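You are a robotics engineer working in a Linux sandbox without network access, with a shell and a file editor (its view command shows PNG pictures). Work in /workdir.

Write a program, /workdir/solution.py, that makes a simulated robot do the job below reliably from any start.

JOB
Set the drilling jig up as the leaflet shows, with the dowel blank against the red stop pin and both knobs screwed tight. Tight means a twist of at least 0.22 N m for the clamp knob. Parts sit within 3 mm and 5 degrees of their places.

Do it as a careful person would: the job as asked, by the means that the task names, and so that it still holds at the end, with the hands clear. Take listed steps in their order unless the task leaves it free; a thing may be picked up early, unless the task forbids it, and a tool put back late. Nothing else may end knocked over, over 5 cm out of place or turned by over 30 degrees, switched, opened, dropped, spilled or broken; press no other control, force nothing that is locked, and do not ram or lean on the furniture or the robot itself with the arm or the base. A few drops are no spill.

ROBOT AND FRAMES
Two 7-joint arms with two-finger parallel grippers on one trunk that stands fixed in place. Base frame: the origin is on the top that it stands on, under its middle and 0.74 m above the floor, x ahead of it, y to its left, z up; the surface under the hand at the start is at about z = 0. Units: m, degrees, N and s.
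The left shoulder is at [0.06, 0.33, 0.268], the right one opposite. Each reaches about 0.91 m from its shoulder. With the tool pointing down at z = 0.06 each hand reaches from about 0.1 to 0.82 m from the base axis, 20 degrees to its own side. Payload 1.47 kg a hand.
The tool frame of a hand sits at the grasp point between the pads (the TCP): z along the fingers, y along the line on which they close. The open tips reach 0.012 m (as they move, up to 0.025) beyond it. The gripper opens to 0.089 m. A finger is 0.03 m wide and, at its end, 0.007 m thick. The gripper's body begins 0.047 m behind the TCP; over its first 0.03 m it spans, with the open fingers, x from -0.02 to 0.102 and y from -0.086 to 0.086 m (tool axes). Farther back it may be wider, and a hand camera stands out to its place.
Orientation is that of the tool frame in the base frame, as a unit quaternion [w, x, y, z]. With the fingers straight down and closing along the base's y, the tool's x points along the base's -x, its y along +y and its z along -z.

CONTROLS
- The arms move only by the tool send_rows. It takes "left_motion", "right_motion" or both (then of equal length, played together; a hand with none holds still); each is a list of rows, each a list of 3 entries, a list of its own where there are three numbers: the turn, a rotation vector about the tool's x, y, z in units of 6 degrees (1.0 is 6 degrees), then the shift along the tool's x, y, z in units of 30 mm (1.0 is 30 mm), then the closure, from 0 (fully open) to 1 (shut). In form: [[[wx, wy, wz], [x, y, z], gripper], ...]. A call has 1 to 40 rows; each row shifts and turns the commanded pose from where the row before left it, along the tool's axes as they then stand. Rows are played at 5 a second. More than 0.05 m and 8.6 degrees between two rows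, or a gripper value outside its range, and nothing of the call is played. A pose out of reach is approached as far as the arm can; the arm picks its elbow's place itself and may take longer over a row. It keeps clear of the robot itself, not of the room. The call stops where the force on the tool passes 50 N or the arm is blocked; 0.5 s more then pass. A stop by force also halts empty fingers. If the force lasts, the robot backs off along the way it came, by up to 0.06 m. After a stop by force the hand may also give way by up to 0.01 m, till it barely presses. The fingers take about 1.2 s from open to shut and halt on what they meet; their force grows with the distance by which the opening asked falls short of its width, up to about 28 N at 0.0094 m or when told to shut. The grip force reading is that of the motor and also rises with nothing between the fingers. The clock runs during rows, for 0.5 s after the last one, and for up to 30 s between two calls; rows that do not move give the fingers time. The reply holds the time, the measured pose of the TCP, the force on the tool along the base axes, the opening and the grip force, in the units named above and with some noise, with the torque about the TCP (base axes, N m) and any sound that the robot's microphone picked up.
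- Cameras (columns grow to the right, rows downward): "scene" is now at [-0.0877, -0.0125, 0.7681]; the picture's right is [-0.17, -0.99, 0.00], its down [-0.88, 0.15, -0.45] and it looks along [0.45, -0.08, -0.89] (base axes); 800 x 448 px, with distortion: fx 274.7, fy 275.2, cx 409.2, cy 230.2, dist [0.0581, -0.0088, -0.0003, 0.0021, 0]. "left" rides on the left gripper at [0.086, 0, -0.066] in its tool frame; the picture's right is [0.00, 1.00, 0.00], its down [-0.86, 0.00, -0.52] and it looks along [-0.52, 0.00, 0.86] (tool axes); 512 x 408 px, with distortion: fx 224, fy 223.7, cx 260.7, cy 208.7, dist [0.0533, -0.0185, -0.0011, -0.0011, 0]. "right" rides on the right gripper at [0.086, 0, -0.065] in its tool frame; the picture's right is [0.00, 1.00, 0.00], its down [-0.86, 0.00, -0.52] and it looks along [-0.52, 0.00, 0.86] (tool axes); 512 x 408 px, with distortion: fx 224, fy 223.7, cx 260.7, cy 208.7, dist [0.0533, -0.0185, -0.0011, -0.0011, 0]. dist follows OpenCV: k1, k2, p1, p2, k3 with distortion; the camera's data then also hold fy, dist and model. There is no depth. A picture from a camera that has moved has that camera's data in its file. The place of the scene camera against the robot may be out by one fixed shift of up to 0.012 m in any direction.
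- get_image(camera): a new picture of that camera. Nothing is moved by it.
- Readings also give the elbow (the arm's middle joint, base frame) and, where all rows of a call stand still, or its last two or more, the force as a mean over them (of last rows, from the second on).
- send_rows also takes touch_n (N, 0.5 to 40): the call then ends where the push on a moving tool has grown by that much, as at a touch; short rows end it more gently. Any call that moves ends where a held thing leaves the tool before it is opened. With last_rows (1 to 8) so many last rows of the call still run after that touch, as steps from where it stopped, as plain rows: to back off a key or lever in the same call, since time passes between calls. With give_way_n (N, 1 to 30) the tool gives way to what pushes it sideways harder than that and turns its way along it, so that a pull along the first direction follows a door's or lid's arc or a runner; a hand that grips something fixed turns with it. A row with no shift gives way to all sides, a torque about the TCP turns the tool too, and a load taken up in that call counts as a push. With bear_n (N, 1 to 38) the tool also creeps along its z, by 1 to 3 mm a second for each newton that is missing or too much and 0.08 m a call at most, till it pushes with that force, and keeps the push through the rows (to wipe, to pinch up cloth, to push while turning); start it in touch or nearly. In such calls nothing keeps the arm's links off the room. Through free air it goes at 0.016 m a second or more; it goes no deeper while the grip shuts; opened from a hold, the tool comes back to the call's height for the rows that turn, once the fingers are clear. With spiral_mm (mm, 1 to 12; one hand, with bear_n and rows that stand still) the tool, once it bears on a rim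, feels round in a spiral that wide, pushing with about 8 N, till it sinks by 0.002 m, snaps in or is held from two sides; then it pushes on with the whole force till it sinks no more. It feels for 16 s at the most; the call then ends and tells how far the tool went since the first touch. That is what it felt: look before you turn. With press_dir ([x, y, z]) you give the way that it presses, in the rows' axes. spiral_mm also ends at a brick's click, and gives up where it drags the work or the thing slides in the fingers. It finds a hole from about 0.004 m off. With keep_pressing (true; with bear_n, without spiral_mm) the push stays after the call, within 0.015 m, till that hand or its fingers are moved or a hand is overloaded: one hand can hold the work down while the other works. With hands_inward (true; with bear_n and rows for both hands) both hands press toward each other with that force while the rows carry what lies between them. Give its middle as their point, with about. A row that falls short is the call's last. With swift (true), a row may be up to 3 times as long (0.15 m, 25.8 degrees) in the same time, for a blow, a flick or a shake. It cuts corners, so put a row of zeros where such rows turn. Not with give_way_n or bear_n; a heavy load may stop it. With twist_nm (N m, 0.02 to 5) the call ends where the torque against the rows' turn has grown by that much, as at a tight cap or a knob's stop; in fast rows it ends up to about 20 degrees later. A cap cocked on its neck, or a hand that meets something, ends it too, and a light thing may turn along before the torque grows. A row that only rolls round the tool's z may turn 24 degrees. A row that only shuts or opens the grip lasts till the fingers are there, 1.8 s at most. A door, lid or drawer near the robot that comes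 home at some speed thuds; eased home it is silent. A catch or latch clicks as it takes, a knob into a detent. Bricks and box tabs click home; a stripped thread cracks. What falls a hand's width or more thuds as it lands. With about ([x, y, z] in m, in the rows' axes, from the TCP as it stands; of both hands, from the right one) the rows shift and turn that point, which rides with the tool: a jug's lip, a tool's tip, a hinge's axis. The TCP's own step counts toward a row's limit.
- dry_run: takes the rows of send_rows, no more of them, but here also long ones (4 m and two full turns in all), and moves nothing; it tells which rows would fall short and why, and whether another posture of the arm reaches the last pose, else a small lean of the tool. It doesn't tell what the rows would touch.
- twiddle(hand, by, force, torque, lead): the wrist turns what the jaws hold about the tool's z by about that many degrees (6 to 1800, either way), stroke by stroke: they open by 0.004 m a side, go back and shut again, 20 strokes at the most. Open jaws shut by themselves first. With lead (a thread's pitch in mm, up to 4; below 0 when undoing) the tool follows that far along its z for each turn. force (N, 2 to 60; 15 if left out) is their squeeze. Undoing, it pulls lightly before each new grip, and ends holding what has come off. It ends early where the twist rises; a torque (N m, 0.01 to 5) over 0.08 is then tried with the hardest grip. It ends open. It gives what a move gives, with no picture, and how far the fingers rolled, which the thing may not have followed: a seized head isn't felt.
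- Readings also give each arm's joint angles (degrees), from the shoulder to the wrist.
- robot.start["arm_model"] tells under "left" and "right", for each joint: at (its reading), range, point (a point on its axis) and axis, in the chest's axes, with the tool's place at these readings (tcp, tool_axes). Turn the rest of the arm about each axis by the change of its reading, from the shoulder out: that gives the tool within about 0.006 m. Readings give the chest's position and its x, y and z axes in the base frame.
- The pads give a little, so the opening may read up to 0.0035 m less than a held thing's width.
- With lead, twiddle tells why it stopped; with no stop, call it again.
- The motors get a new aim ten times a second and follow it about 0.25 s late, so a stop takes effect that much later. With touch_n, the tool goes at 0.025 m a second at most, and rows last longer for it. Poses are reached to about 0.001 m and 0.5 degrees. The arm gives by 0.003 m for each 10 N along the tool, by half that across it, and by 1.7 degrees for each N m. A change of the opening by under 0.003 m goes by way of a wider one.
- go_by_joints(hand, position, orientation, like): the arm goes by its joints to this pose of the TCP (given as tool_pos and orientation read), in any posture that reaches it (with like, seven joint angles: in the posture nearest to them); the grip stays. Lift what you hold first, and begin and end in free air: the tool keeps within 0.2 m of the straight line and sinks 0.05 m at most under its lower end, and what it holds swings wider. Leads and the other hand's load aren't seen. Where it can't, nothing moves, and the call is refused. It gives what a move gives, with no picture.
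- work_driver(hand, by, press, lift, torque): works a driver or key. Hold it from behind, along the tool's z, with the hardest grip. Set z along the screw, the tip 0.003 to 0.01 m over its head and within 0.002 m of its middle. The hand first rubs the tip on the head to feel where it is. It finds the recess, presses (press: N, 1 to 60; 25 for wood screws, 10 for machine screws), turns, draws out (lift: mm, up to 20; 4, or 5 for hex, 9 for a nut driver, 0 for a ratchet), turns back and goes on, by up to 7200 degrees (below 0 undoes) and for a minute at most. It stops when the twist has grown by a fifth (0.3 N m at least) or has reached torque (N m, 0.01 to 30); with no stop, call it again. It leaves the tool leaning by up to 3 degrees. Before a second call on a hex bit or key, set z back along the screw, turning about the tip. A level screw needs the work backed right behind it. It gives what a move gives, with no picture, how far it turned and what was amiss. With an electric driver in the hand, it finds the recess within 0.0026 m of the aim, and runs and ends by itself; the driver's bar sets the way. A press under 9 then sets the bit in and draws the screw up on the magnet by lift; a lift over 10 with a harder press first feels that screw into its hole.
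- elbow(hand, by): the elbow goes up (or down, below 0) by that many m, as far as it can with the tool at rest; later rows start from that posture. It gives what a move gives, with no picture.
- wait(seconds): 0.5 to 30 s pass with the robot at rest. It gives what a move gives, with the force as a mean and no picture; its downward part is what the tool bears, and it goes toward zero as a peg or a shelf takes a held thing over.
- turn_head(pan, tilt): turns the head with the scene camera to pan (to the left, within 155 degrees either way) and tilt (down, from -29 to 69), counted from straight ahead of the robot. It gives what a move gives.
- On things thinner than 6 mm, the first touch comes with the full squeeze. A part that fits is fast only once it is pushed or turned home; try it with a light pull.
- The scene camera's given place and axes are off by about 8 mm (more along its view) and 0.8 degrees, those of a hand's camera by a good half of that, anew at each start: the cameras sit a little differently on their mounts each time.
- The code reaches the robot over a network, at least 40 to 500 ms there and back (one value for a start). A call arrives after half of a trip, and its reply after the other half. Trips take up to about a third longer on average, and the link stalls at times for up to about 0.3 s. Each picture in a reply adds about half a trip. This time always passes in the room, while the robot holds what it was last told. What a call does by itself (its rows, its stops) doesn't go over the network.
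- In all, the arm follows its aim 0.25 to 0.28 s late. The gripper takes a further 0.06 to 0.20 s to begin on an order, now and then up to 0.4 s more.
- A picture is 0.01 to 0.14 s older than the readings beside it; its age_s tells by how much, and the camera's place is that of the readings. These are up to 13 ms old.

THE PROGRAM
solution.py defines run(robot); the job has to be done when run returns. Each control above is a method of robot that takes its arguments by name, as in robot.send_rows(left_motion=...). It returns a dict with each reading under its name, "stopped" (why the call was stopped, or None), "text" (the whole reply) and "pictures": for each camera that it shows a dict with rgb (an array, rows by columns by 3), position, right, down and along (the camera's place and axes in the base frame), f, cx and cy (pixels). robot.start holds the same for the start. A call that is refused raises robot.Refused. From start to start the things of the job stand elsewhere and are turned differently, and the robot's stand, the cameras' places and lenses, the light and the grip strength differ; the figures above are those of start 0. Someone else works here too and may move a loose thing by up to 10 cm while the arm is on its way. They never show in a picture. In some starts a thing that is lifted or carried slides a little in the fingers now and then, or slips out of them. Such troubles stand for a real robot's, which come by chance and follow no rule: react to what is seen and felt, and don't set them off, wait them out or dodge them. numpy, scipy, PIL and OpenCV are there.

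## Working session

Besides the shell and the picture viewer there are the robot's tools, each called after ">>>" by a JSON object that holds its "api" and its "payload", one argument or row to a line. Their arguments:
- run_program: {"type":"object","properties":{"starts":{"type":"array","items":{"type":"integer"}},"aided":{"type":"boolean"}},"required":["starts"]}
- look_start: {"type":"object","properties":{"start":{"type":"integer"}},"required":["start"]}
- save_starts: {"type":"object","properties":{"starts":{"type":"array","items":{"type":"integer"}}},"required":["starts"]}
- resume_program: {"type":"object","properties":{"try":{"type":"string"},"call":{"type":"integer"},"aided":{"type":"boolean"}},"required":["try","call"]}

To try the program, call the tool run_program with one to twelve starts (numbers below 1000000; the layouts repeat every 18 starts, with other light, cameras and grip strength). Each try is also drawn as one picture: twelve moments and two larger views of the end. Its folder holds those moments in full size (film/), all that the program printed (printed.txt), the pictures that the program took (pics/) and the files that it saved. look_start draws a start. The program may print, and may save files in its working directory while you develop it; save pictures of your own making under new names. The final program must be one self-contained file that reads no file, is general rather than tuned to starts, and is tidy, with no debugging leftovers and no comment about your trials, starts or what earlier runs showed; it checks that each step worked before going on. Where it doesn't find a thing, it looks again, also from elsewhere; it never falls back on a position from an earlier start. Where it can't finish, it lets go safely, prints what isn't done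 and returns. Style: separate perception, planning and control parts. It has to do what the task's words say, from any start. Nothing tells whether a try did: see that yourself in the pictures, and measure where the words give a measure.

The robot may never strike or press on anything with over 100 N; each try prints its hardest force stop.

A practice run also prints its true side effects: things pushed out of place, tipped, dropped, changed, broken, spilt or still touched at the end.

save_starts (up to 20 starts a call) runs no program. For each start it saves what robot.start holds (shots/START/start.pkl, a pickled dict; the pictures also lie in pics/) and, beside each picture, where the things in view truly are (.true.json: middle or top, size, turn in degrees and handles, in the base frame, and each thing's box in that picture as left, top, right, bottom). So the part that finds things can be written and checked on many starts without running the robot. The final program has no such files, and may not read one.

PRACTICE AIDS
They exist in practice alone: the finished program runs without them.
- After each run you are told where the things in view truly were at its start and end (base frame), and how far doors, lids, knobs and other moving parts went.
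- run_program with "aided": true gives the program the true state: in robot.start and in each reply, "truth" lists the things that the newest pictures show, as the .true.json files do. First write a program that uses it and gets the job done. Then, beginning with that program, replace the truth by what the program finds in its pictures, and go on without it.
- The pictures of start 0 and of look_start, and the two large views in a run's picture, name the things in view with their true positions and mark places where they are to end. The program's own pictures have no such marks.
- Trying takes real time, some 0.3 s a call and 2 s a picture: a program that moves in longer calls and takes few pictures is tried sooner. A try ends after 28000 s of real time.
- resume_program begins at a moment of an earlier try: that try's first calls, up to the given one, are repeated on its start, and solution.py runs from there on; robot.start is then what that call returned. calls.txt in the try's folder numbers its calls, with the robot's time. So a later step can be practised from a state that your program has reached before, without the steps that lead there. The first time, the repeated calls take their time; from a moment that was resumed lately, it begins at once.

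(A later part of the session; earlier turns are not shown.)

```bash
cd /workdir && ls && wc -l src/*.py && tail -40 tmp/mc_c.txt && ps aux | grep python | head
```

```text
dev
pics
runs
shots
solution.py
src
src_bak1
src_bak2
src_bak3
src_bak4
start0
tmp
   116 src/a_head.py
   102 src/b_shape.py
   277 src/c_parts.py
   119 src/d_view.py
    79 src/e_fit.py
   283 src/f_find.py
   116 src/g_kin.py
   458 src/h_plan.py
   197 src/i_hand.py
   104 src/j_crew.py
   411 src/k_job.py
  2262 total
136 knob (0, 90) [ 544. -364.] gap 81 r4/0 l9/60 l2/0 (18s)
137 bushing (0, 83) [ 248. -213.] gap 25 l10/25 l2/0 (8s)
138 washer (0, 0) [198. -24.] gap 3 l4/0 (4s)
139 bridge (0, 0) [160. -22.] gap 2 l4/0 (1s)
140 bushing (0, 83) [203. -92.] gap 41 l4/7 l9/38 l3/0 (16s)
141 bridge (0, 0) [372. 214.] gap 80 l2/0 (3s)
142 backer (90, 0) [514. 332.] gap 78 l2/0 r11/32 l3/0 (5s)
144 blank (0, 0) [441. -89.] gap 1 l3/0 (2s)
145 bushing (0, 180) [  67. -170.] gap 81 l10/58 l4/7 l8/25 l2/0 (33s)
146 knob (0, 0) [ 321. -438.] gap 14 r3/0 (6s)
147 backer (180, 0) [415. 142.] gap 57 l9/30 l9/32 l2/0 (11s)
148 cradle (0, 90) [ 153. -213.] gap 2 l3/0 l10/32 l2/0 (9s)
149 blank (0, 0) [437.  -8.] gap 1 l5/15 (4s)
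150 bushing (0, 180) [250.   5.] gap 0 l12/45 r4/7 r10/53 l2/0 (23s)
151 washer (0, 90) [ 144. -355.] gap 9 r8/33 l10/32 r3/0 (11s)
152 washer (0, 0) [ 132. -396.] gap 20 r10/30 (3s)
153 washer (0, 90) [ 168. -190.] gap 64 l11/32 l3/0 (9s)
154 blank (0, 0) [472.  24.] gap 4 l1/0 (2s)
155 cradle (90, 0) [170. -34.] gap 51 l3/0 r12/60 l3/0 (4s)
156 knob (0, 90) [ 377. -347.] gap 76 r4/0 r4/0 r4/0 r4/0 r4/0 r4/0 LOOP (31s)
157 backer (90, 0) [413. -82.] gap 5 l11/60 l3/0 (1s)
158 bridge (0, 0) [ 75. 141.] gap 31 r6/15 (6s)
159 knob (0, 90) [ 195. -372.] gap 68 l9/60 r3/0 (7s)
160 backer (90, 0) [556. 269.] gap 34 l2/0 r11/32 l3/0 (4s)
162 bushing (0, 0) [ 251. -233.] gap 2 l2/0 (7s)
163 bridge (0, 0) [192. -50.] gap 0 l1/0 (4s)
165 bushing (0, 0) [ 251. -161.] gap 1 l2/0 (6s)
166 knob (0, 90) [ 460. -373.] gap 91 r11/32 r3/0 (7s)
167 washer (0, 0) [ 158. -376.] gap 31 r9/30 (9s)
168 bridge (0, 0) [257. 254.] gap 67 r3/0 (3s)
169 knob (0, 90) [ 205. -302.] gap 45 l5/15 l9/32 l1/0 (28s)
170 washer (0, 0) [ 225. -156.] gap 26 l3/0 (8s)
171 washer (0, 0) [ 219. -129.] gap 32 l3/0 (8s)
172 blank (0, 0) [437.  13.] gap 4 l10/15 (3s)
173 knob (0, 0) [ 236. -345.] gap 74 l3/0 (10s)
174 blank (0, 0) [442. -73.] gap 4 l2/0 (2s)
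175 washer (0, 0) [ 322. -589.] gap 1 r4/0 (3s)
176 pin (0, 90) [ 425. -353.] gap 38 r7/15 l10/32 (9s)
177 washer (0, 90) [ 165. -168.] gap 85 l9/32 l2/0 (9s)
178 bushing (0, 180) [ 252. -276.] gap 71 l11/58 l9/53 l2/0 (15s)
agent     3491  0.0  0.0   4320  2652 ?        S    16:02   0:00 grep python
```

```bash
cd /workdir && cat src/a_head.py src/b_shape.py src/c_parts.py
```

```text
"""Sets the drilling jig up as its leaflet shows and screws both clamp knobs tight.

Geometry:    frames, and the shapes of the kit's parts.
Perception:  finds the jig, the loose parts and the room in the hands' pictures, by fitting the shapes' edges.
Planning:    arm postures, grasps and paths that keep clear of the room.
Control:     guarded moves of one hand.
The job:     the leaflet's steps, each one checked before the next begins.

Units are metres, radians and newtons. A pose is a 4 x 4 matrix in the robot's base frame unless stated.
"""
import itertools
from contextlib import suppress
from dataclasses import dataclass
from functools import cached_property

import cv2
import numpy as np
from scipy import ndimage
from scipy.optimize import least_squares
from scipy.spatial.transform import Rotation

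MM = 0.001
DEG = np.pi / 180
UP = np.array([0.0, 0.0, 1.0])


# ======================================================================================================================
# Geometry
# ======================================================================================================================

def wrap(angle, period=2 * np.pi):
    return (angle + period / 2) % period - period / 2


def rot_x(angle):
    return Rotation.from_rotvec([angle, 0, 0]).as_matrix()


def rot_y(angle):
    c, s = np.cos(angle), np.sin(angle)
    o = np.zeros_like(c)
    return np.stack([c, o, s, o, o + 1, o, -s, o, c], -1).reshape(np.shape(angle) + (3, 3))


def rot_z(angle):
    c, s = np.cos(angle), np.sin(angle)
    o = np.zeros_like(c)
    return np.stack([c, -s, o, s, c, o, o, o, o + 1], -1).reshape(np.shape(angle) + (3, 3))


def pose(position=(0, 0, 0), rotation=None):
    result = np.eye(4)
    result[:3, 3] = position
    if rotation is not None:
        result[:3, :3] = rotation
    return result


def upright(x=0.0, y=0.0, z=0.0, yaw=0.0):
    return pose((x, y, z), rot_z(yaw))


def hanging(position, yaw):
    """The tool with its fingers straight down and its x axis (the camera's side) heading along yaw."""
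    return pose(position, rot_z(yaw) @ np.diag([1.0, -1.0, -1.0]))


def nudge(values):
    """The pose for a shift and a rotation vector."""
    return pose(values[:3], Rotation.from_rotvec(values[3:]).as_matrix())


def inverse(frame):
    return pose(-frame[:3, :3].T @ frame[:3, 3], frame[:3, :3].T)


def shifted(frame, shift):
    return pose(frame[:3, 3] + shift, frame[:3, :3])


def carry(frame, points):
    return np.asarray(points) @ frame[:3, :3].T + frame[:3, 3]


def yaw_of(frame):
    return np.arctan2(frame[1, 0], frame[0, 0])


def tilt_of(frame):
    return np.arccos(np.clip(frame[2, 2], -1, 1))


def separation(first, second):
    """The distance and the angle between two poses."""
    return (np.linalg.norm(first[:3, 3] - second[:3, 3]),
            Rotation.from_matrix(first[:3, :3].T @ second[:3, :3]).magnitude())


def circle(radius, count):
    angles = np.arange(count) * 2 * np.pi / count
    return np.reshape(radius, (-1, 1)) * np.c_[np.cos(angles), np.sin(angles)]


def rectangle(x0, x1, y0, y1):
    return np.array([[x0, y0], [x1, y0], [x1, y1], [x0, y1]], float)


def at_height(outline, z):
    return np.c_[outline, np.full(len(outline), z)]


def table_grid(x_range, y_range, step, z=0.0):
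    """Points on a level, with rows along x and columns along y."""
    x, y = np.meshgrid(np.arange(*x_range, step), np.arange(*y_range, step), indexing="ij")
    return np.dstack([x, y, np.full(x.shape, z)])


class Shape:
    """A rigid thing as the edges that show in a picture and the convex solids that hide them. Built in millimetres."""

    def __init__(self, spacing=3.0):
        self.spacing = spacing
        self.points = np.zeros((0, 3))
        self.tangents = np.zeros((0, 3))
        self.rods = []
        self.solids = []
        self.hulls = []

    @property
    def corners(self):
        return np.vstack(self.hulls)

    @cached_property
    def usual_count(self):
        """How many edge points show from a usual side."""
        return np.mean([len(self.edges(np.array(eye))[0]) for eye in itertools.product((-0.3, 0.3), repeat=3)])

    def _add(self, points, tangents):
        self.points = np.vstack([self.points, points * MM])
        self.tangents = np.vstack([self.tangents, tangents / np.linalg.norm(tangents, axis=1, keepdims=True)])

    def _along(self, start, end):
        length = np.linalg.norm(np.subtract(end, start))
        margin = min(1.5 / length, 0.4)
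        share = np.linspace(margin, 1 - margin, max(2, round(length / self.spacing)))
        return start + share[:, None] * np.subtract(end, start)

    def line(self, start, end):
        points = self._along(start, end)
        self._add(points, np.tile(np.subtract(end, start), (len(points), 1)))

    def loop(self, corners):
        for start, end in zip(corners, np.roll(corners, -1, 0)):
            self.line(start, end)

    def curve(self, points):
        self._add(points, np.roll(points, -1, 0) - np.roll(points, 1, 0))

    def ring(self, x, y, z, radius, count=28):
        self.curve(at_height(circle(radius, count) + (x, y), z))

    def solid(self, near, far):
        """The convex prism between two like polygons."""
        corners = np.vstack([near, far]) * MM
        axis = far[0] - near[0]
        normals = np.vstack([np.cross(np.roll(near, -1, 0) - near, axis), axis, -axis])
        normals /= np.linalg.norm(normals, axis=1, keepdims=True)
        anchors = np.vstack([near, far[:1], near[:1]]) * MM
        normals *= np.sign(np.sum(normals * (anchors - corners.mean(0)), 1))[:, None]
        self.solids.append((normals, np.sum(normals * anchors, 1)))
        self.hulls.append(corners)

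    def block(self, outline, z0, z1):
        self.solid(at_height(outline, z0), at_height(outline, z1))

    def prism(self, near, far):
        """The edges of the prism between two like polygons, but for those of the near one."""
        self.loop(far)
        for start, end in zip(near, far):
            self.line(start, end)

    def box(self, outline, z0, z1):
        """A block with its edges."""
        self.prism(at_height(outline, z0), at_height(outline, z1))
        self.block(outline, z0, z1)

    def rod(self, start, end, radius):
        """A round bar, whose outline depends on where it is seen from."""
        axis = np.subtract(end, start) / np.linalg.norm(np.subtract(end, start))
        across = np.cross(axis, (0, 1, 0))
        section = circle(radius, 16) @ np.array([across, np.cross(axis, across)])
        self.solid(start + section, end + section)
        self.rods.append((self._along(start, end) * MM, axis, radius * MM))

    def edges(self, eye):
        """Points on the edges and outlines that face the eye, and their directions."""
        points, tangents = [self.points], [self.tangents]
        for centres, axis, radius in self.rods:
            toward = eye - centres[0] - axis * ((eye - centres[0]) @ axis)
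            reach = max(np.linalg.norm(toward), 1.01 * radius)
            for side in (1, -1):
                sideways = side * np.sqrt(reach ** 2 - radius ** 2) * np.cross(axis, toward)
                points.append(centres + radius * (radius * toward + sideways) / reach ** 2)
                tangents.append(np.tile(axis, (len(centres), 1)))
        points, tangents = np.vstack(points), np.vstack(tangents)
        seen = ~self.hides(points, eye, -0.2 * MM)
        return points[seen], tangents[seen]

    def hides(self, points, eye, growth):
        """Which points lie in or behind the solids, grown by a margin."""
        hidden = np.zeros(len(points), bool)
        for normals, offsets in self.solids:
            closing = (eye - points) @ normals.T
            closing[np.abs(closing) < 1e-12] = 1e-12
            share = (offsets + growth - points @ normals.T) / closing
            hidden |= np.where(closing < 0, share, 0).max(1) < np.where(closing > 0, share, 1).min(1)
        return hidden



# The jig's frame has its origin on the table under the base's middle, and x toward the cradle's end.
PLATE_TOP, POCKET_FLOOR, POST_TOP, STUD_TOP, SOCKET_TOP = 17.75, 10.0, 60.65, 100.2, 26.4
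CLAMP_X, STUD_Y, BUSHING_X, CRADLE_X, SOCKET_X = -46.3, 52.9, 19.0, 107.2, -122.3
THREAD_START, PITCH = 98.0, 1.25


def base_shape():
    shape = Shape(5)
    shape.box(rectangle(-147, 147, -71.5, 71.5), 0, PLATE_TOP)
    for x, half in ((CLAMP_X, 42.7), (CRADLE_X, 15.6)):
        shape.loop(at_height(rectangle(x - half, x + half, -25.6, 25.6), PLATE_TOP))
    for side in (1, -1):
        shape.box(rectangle(-17.6, 17.6, -15.7, 15.7) + (CLAMP_X, side * STUD_Y), PLATE_TOP, POST_TOP)
        shape.rod((CLAMP_X, side * STUD_Y, POST_TOP), (CLAMP_X, side * STUD_Y, STUD_TOP - 0.5), 3.9)
        shape.ring(CLAMP_X, side * STUD_Y, STUD_TOP, 3.0, 12)
        for end in (1, -1):
            shape.ring(end * 132.2, side * 56.9, 18.1, 4.1, 12)
    shape.ring(SOCKET_X, 0, SOCKET_TOP, 10.7)
    shape.ring(SOCKET_X, 0, SOCKET_TOP, 6.45, 20)
    shape.block(circle(10.7, 12) + (SOCKET_X, 0), PLATE_TOP, SOCKET_TOP)
    return shape


def vee_shape(half_length):
    shape = Shape()
    profile = np.array([(-24.9, 0), (24.9, 0), (24.9, 28.8), (17.2, 28.8), (0, 11.7), (-17.2, 28.8), (-24.9, 28.8)])
    flank = np.array([(-2, 0), (24.9, 0), (24.9, 28.8), (17.2, 28.8), (-2, 9.7)])

    def ends(outline):
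        return [np.c_[np.full(len(outline), x), outline] for x in (-half_length, half_length)]

    shape.prism(*ends(profile))
    shape.loop(ends(profile)[0])
    for side in (1, -1):
        shape.solid(*ends(flank * (side, 1)))
    return shape


def bridge_shape():
    shape = Shape()
    half = np.array([(39.8, -20), (39.8, 20), (18, 20), (18, 68.8), (-18, 68.8), (-18, 20)])
    outline = np.vstack([half, -half])
    shape.prism(at_height(outline, 0), at_height(outline, 22))
    shape.block(rectangle(-39.8, 39.8, -20, 20), 0, 22)
    shape.block(rectangle(-18, 18, -68.8, 68.8), 0, 22)
    for side in (1, -1):
        shape.ring(side * BUSHING_X, 0, 22, 11.1)
        shape.ring(0, side * STUD_Y, 22, 4.4, 16)
    return shape


def knob_shape():
    shape = Shape()
    lobes = circle(15.33 + 1.36 * np.cos(6 * np.arange(48) * 2 * np.pi / 48), 48)
    shape.curve(at_height(lobes, 17.6))
    shape.curve(at_height(lobes, 3.3))
    for z, radius in ((17.6, 6.1), (0, 9.3)):
        shape.ring(0, 0, z, radius, round(3.2 * radius))
        shape.ring(0, 0, z, 4.0, 16)
    shape.block(lobes[::8], 3.3, 17.6)
    shape.block(circle(9.3, 12), 0, 3.3)
    return shape


def bushing_shape():
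    shape = Shape()
    shape.rod((0, 0, 20.6), (0, 0, 30.3), 13.7)
    shape.rod((0, 0, 0), (0, 0, 20.6), 10.8)
    shape.ring(0, 0, 30.3, 13.7, 36)
    shape.ring(0, 0, 30.8, 8.5)
    shape.ring(0, 0, 20.6, 13.7)
    shape.ring(0, 0, 0.8, 10.8)
    shape.ring(0, 0, 0, 8.3)
    return shape


def washer_shape():
    shape = Shape()
    shape.ring(0, 0, 7.6, 12.85, 36)
    shape.ring(0, 0, 0, 12.7, 36)
    for z in (0, 7.6):
        shape.ring(0, 0, z, 4.8, 20)
    shape.block(circle(12.7, 24), 0, 7.6)
    return shape


def pin_shape():
    shape = Shape(2)
    shape.rod((0, 0, 36.1), (0, 0, 56.2), 5.9)
    shape.rod((0, 0, 0), (0, 0, 36.1), 5.9)
    shape.ring(0, 0, 56.2, 6.1, 20)
    shape.ring(0, 0, 36.1, 5.9, 20)
    shape.ring(0, 0, 0.6, 5.6, 20)
    return shape


def dowel_shape():
    shape = Shape(6)
    shape.rod((-127, 0, 16), (127, 0, 16), 16)
    for x in (-127, 127):
        shape.curve(np.c_[np.full(32, x), circle(16, 32) + (0, 16)])
    return shape


def pin_stand_shape():
    shape = Shape()
    shape.box(rectangle(-20, 20, -20, 20), 0, 16)
    return shape


def dowel_rest_shape():
    shape = Shape()
    shape.box(rectangle(-73, 73, -7, 7), 0, 5)
    for x in (-80, 80):
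        shape.box(rectangle(x - 7, x + 7, -23, 23), 0, 13)
    return shape


def leaflet_shape():
    """A standing leaflet, from the middle of its foot, with x into its face."""
    shape = Shape(12)
    left, right = (np.array([(0, y, 0), (195, y, 0), (150, y, 265), (140, y, 265)], float) for y in (210, -210))
    shape.loop(np.array([left[0], left[3], right[3], right[0]]))
    shape.solid(left, right)
    return shape


def stand_shape():
    """The robot's own stand: its turntable, the plate on it, the pole that bears the head, and the arms' flanges."""
    shape = Shape()
    for y in (330, -330):
        shape.block(circle(65, 16) + (60, y), 0, 10)
    shape.block(circle(64, 12) + (-5, 0), 0, 90)
    shape.block(rectangle(-60, 87, -32, 32), 0, 117)
    shape.rod((-10, 0, 110), (-160, 0, 740), 24)
    return shape


FULL_GAP = 0.0887


def finger_shape(gap):
    """The fingers and their links at this opening, in the tool's frame."""
    shape, half, tip = Shape(), gap / 2 / MM, tip_reach(gap) / MM
    for side in (1, -1):
        shape.block(rectangle(-15, 15, side * half, side * (half + 13)), tip - 50, tip)
        shape.block(rectangle(-16, 16, side * (half - 10), side * (half + 45)), -90, tip - 48)
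    return shape


def tip_reach(gap):
    """How far the fingertips lie beyond the grasp point at this opening."""
    return np.interp(gap, [0.0, 0.012, 0.03, 0.053, 0.07, 0.089], [0.025, 0.025, 0.0243, 0.0215, 0.018, 0.012])


BASE, LEAFLET, STAND = base_shape(), leaflet_shape(), stand_shape()


@dataclass(frozen=True)
class Pinch:
    """A way to hold a part, in its own frame (mm and degrees)."""
    contact: tuple  # the point midway between the pads
    floor: float    # how low the fingertips may reach when the part is in the jig
    heading: float  # of the tool's x axis; None if the pads close on the two ends of a lying round part
    width: float
    cost: float = 0.0

    def axes(self, lean):
        """The tool's axes when it leans so far (degrees) about its closing axis."""
        if self.heading is None:
            return hanging((0, 0, 0), np.pi / 2)[:3, :3] @ rot_x(np.pi / 2)
        return hanging((0, 0, 0), self.heading * DEG)[:3, :3] @ rot_y(lean * DEG)


@dataclass(frozen=True, eq=False)
class Kind:
    """A sort of part. Its frame has the origin under its middle, as it stands in the jig."""
    name: str
    shape: Shape
    colour: str
    marks: list          # points (mm) that show in its colour from any side
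    period: float        # the turn about z (degrees) that leaves it looking the same; 0 if any does
    pinches: tuple = ()
    tumbles: tuple = ()  # the turns about x and y (degrees) in which it may come to rest after a fall
    perch: float = 0.0   # how high (mm) its holder keeps it above the table
    sure: float = 0.42   # the likeness from which a fit is believed
    steepest: float = 180.0  # the most (degrees) by which its z can tilt before it looks like a less tilted part

    @cached_property
    def middle(self):
        return (self.shape.corners.min(0) + self.shape.corners.max(0)) / 2

    def turned(self, frame, rotation):
        """The pose after a turn, given in the part's own axes, about its middle."""
        return frame @ pose(self.middle, rotation) @ pose(-self.middle)

    def squared(self, frame):
        """Of the poses that look like this one, that with z uppermost and, if the part is round, with y level."""
        if self.steepest == 90 and frame[2, 2] < 0:
            frame = self.turned(frame, rot_y(np.pi))
        x, y, z = np.round(frame[2, :3], 6) + 0.0
        if self is DOWEL:
            return self.turned(frame, rot_x(np.arctan2(-y, z)))
        return frame if self.period else self.turned(frame, rot_z(np.arctan2(y, x)))

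    def lying(self, tumble=(0, 0), level=0.0):
        """The part's pose when it rests on a level in this tumble, with its middle over the origin."""
        frame = nudge(np.r_[0, 0, 0, np.array(tumble) * DEG, 0])
        corners = carry(frame, self.shape.corners)
        return shifted(frame, np.r_[-(corners.min(0) + corners.max(0))[:2] / 2, level - corners[:, 2].min()])


def mirrored(x, y, z):
    return [(x, y, z), (-x, y, z), (x, -y, z), (-x, -y, z)]


BLOCK_TUMBLES = ((90, 0), (0, 90), (180, 0))
JIG = Kind("base", BASE, "brown", mirrored(60, 40, 17), 360)
PIN_STAND = Kind("pin stand", pin_stand_shape(), "pale wood", mirrored(13, 13, 12), 90)
DOWEL_REST = Kind("dowel rest", dowel_rest_shape(), "pale wood", mirrored(80, 15, 10), 180)
BACKER = Kind("backer", vee_shape(41.8), "pale wood", mirrored(25, 15, 18), 180,
              (Pinch((0, 0, 14), 9.5, 90, 83.6), Pinch((0, 0, 18), 10, 0, 49.8, 1)), BLOCK_TUMBLES)
CRADLE = Kind("tail cradle", vee_shape(14.9), "teal", mirrored(6, 16, 18), 180,
              (Pinch((0, 0, 18), 11, 0, 49.8), Pinch((0, 0, 14), 9.5, 90, 29.8, 0.5)), BLOCK_TUMBLES)
PIN = Kind("stop pin", pin_shape(), "red", [(0, 0, z) for z in (44, 48, 52)], 0,
           (Pinch((0, 0, 50), 20, 0, 11.8), Pinch((0, 0, 34), 20, 0, 11.8, 3), Pinch((0, 0, 12), 20, 0, 11.8, 4),
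            Pinch((0, 0, 29), 20, None, 58, 4)), ((0, 90),), perch=4, steepest=125)
DOWEL = Kind("dowel blank", dowel_shape(), "pale wood", [(x, 0, 16) for x in (-110, -30, 30, 110)], 180,
             tuple(Pinch((x, 0, 16), 8, heading, 32, (x - 7) / 8) for x in (7, 45, 75) for heading in (0, 180)),
             perch=12, sure=0.5, steepest=30)
BRIDGE = Kind("guide bridge", bridge_shape(), "pale wood", mirrored(10, 35, 11) + mirrored(34, 14, 11), 180,
              (Pinch((0, 0, 13), 4, 90, 79.6), Pinch((0, 38, 13), 4, 90, 36, 3), Pinch((0, 38, 13), 4, -90, 36, 3),
               Pinch((35, 0, 13), 4, 0, 40, 5), Pinch((35, 0, 13), 4, 180, 40, 5)), steepest=90)
BUSHING = Kind("drill bushing", bushing_shape(), "grey", mirrored(7, 7, 26), 0,
               (Pinch((0, 0, 27), 22, 0, 27.4), Pinch((0, 0, 5), 22, 0, 21.6, 1), Pinch((0, 0, 15.4), 22, None, 30.8, 3)),
               ((0, 83), (0, 180)))
WASHER = Kind("washer", washer_shape(), "grey", mirrored(6, 6, 6), 0, (Pinch((0, 0, 6), 1.3, 0, 26),), ((0, 90),),
              sure=0.55, steepest=90)
KNOB = Kind("clamp knob", knob_shape(), "grey", mirrored(8, 8, 11), 60,
            (Pinch((0, 0, 12), 4, 0, 34), Pinch((0, 0, 12), 4, 30, 34), Pinch((0, 0, 5), 8, 0, 34, 1),
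             Pinch((0, 0, 8.8), 4, None, 17.6, 3)), ((0, 90), (0, 180)), sure=0.48)


@dataclass(eq=False)
class Part:
    """One loose thing. A part of the jig has a seat in the jig's frame (mm), and a height at which it meets its guide."""
    kind: Kind
    seat: tuple = None
    entry: float = None
    frame: np.ndarray = None  # its pose, if it is known
    trail: np.ndarray = None  # else a point near which it should be
    seated: bool = False
    tight: bool = False

    @property
    def done(self):
        return self.tight if self.kind is KNOB else self.seated

    def lose(self, trail):
        self.frame, self.trail, self.seated = None, trail, False


def kit():
    """The parts in the order of the leaflet's steps."""
    dowel_foot = POCKET_FLOOR + 11.7 + 16 * (np.sqrt(2) - 1)
    bridge_foot = max(dowel_foot + 32, POST_TOP)
    bridge_top = bridge_foot + 22
    return [Part(BACKER, (CLAMP_X, 0, POCKET_FLOOR), PLATE_TOP),
            Part(CRADLE, (CRADLE_X, 0, POCKET_FLOOR), PLATE_TOP),
            Part(PIN, (SOCKET_X, 0, 10), SOCKET_TOP),
            Part(DOWEL, (SOCKET_X + 5.9 + 127, 0, dowel_foot), dowel_foot + 6),
            Part(BRIDGE, (CLAMP_X, 0, bridge_foot), STUD_TOP),
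            *(Part(BUSHING, (CLAMP_X + x, 0, bridge_top - 19.7), bridge_top) for x in (-BUSHING_X, BUSHING_X)),
            *(Part(WASHER, (CLAMP_X, y, bridge_top), STUD_TOP) for y in (-STUD_Y, STUD_Y)),
            *(Part(KNOB, (CLAMP_X, y, bridge_top + 7.8), STUD_TOP) for y in (-STUD_Y, STUD_Y))]
```

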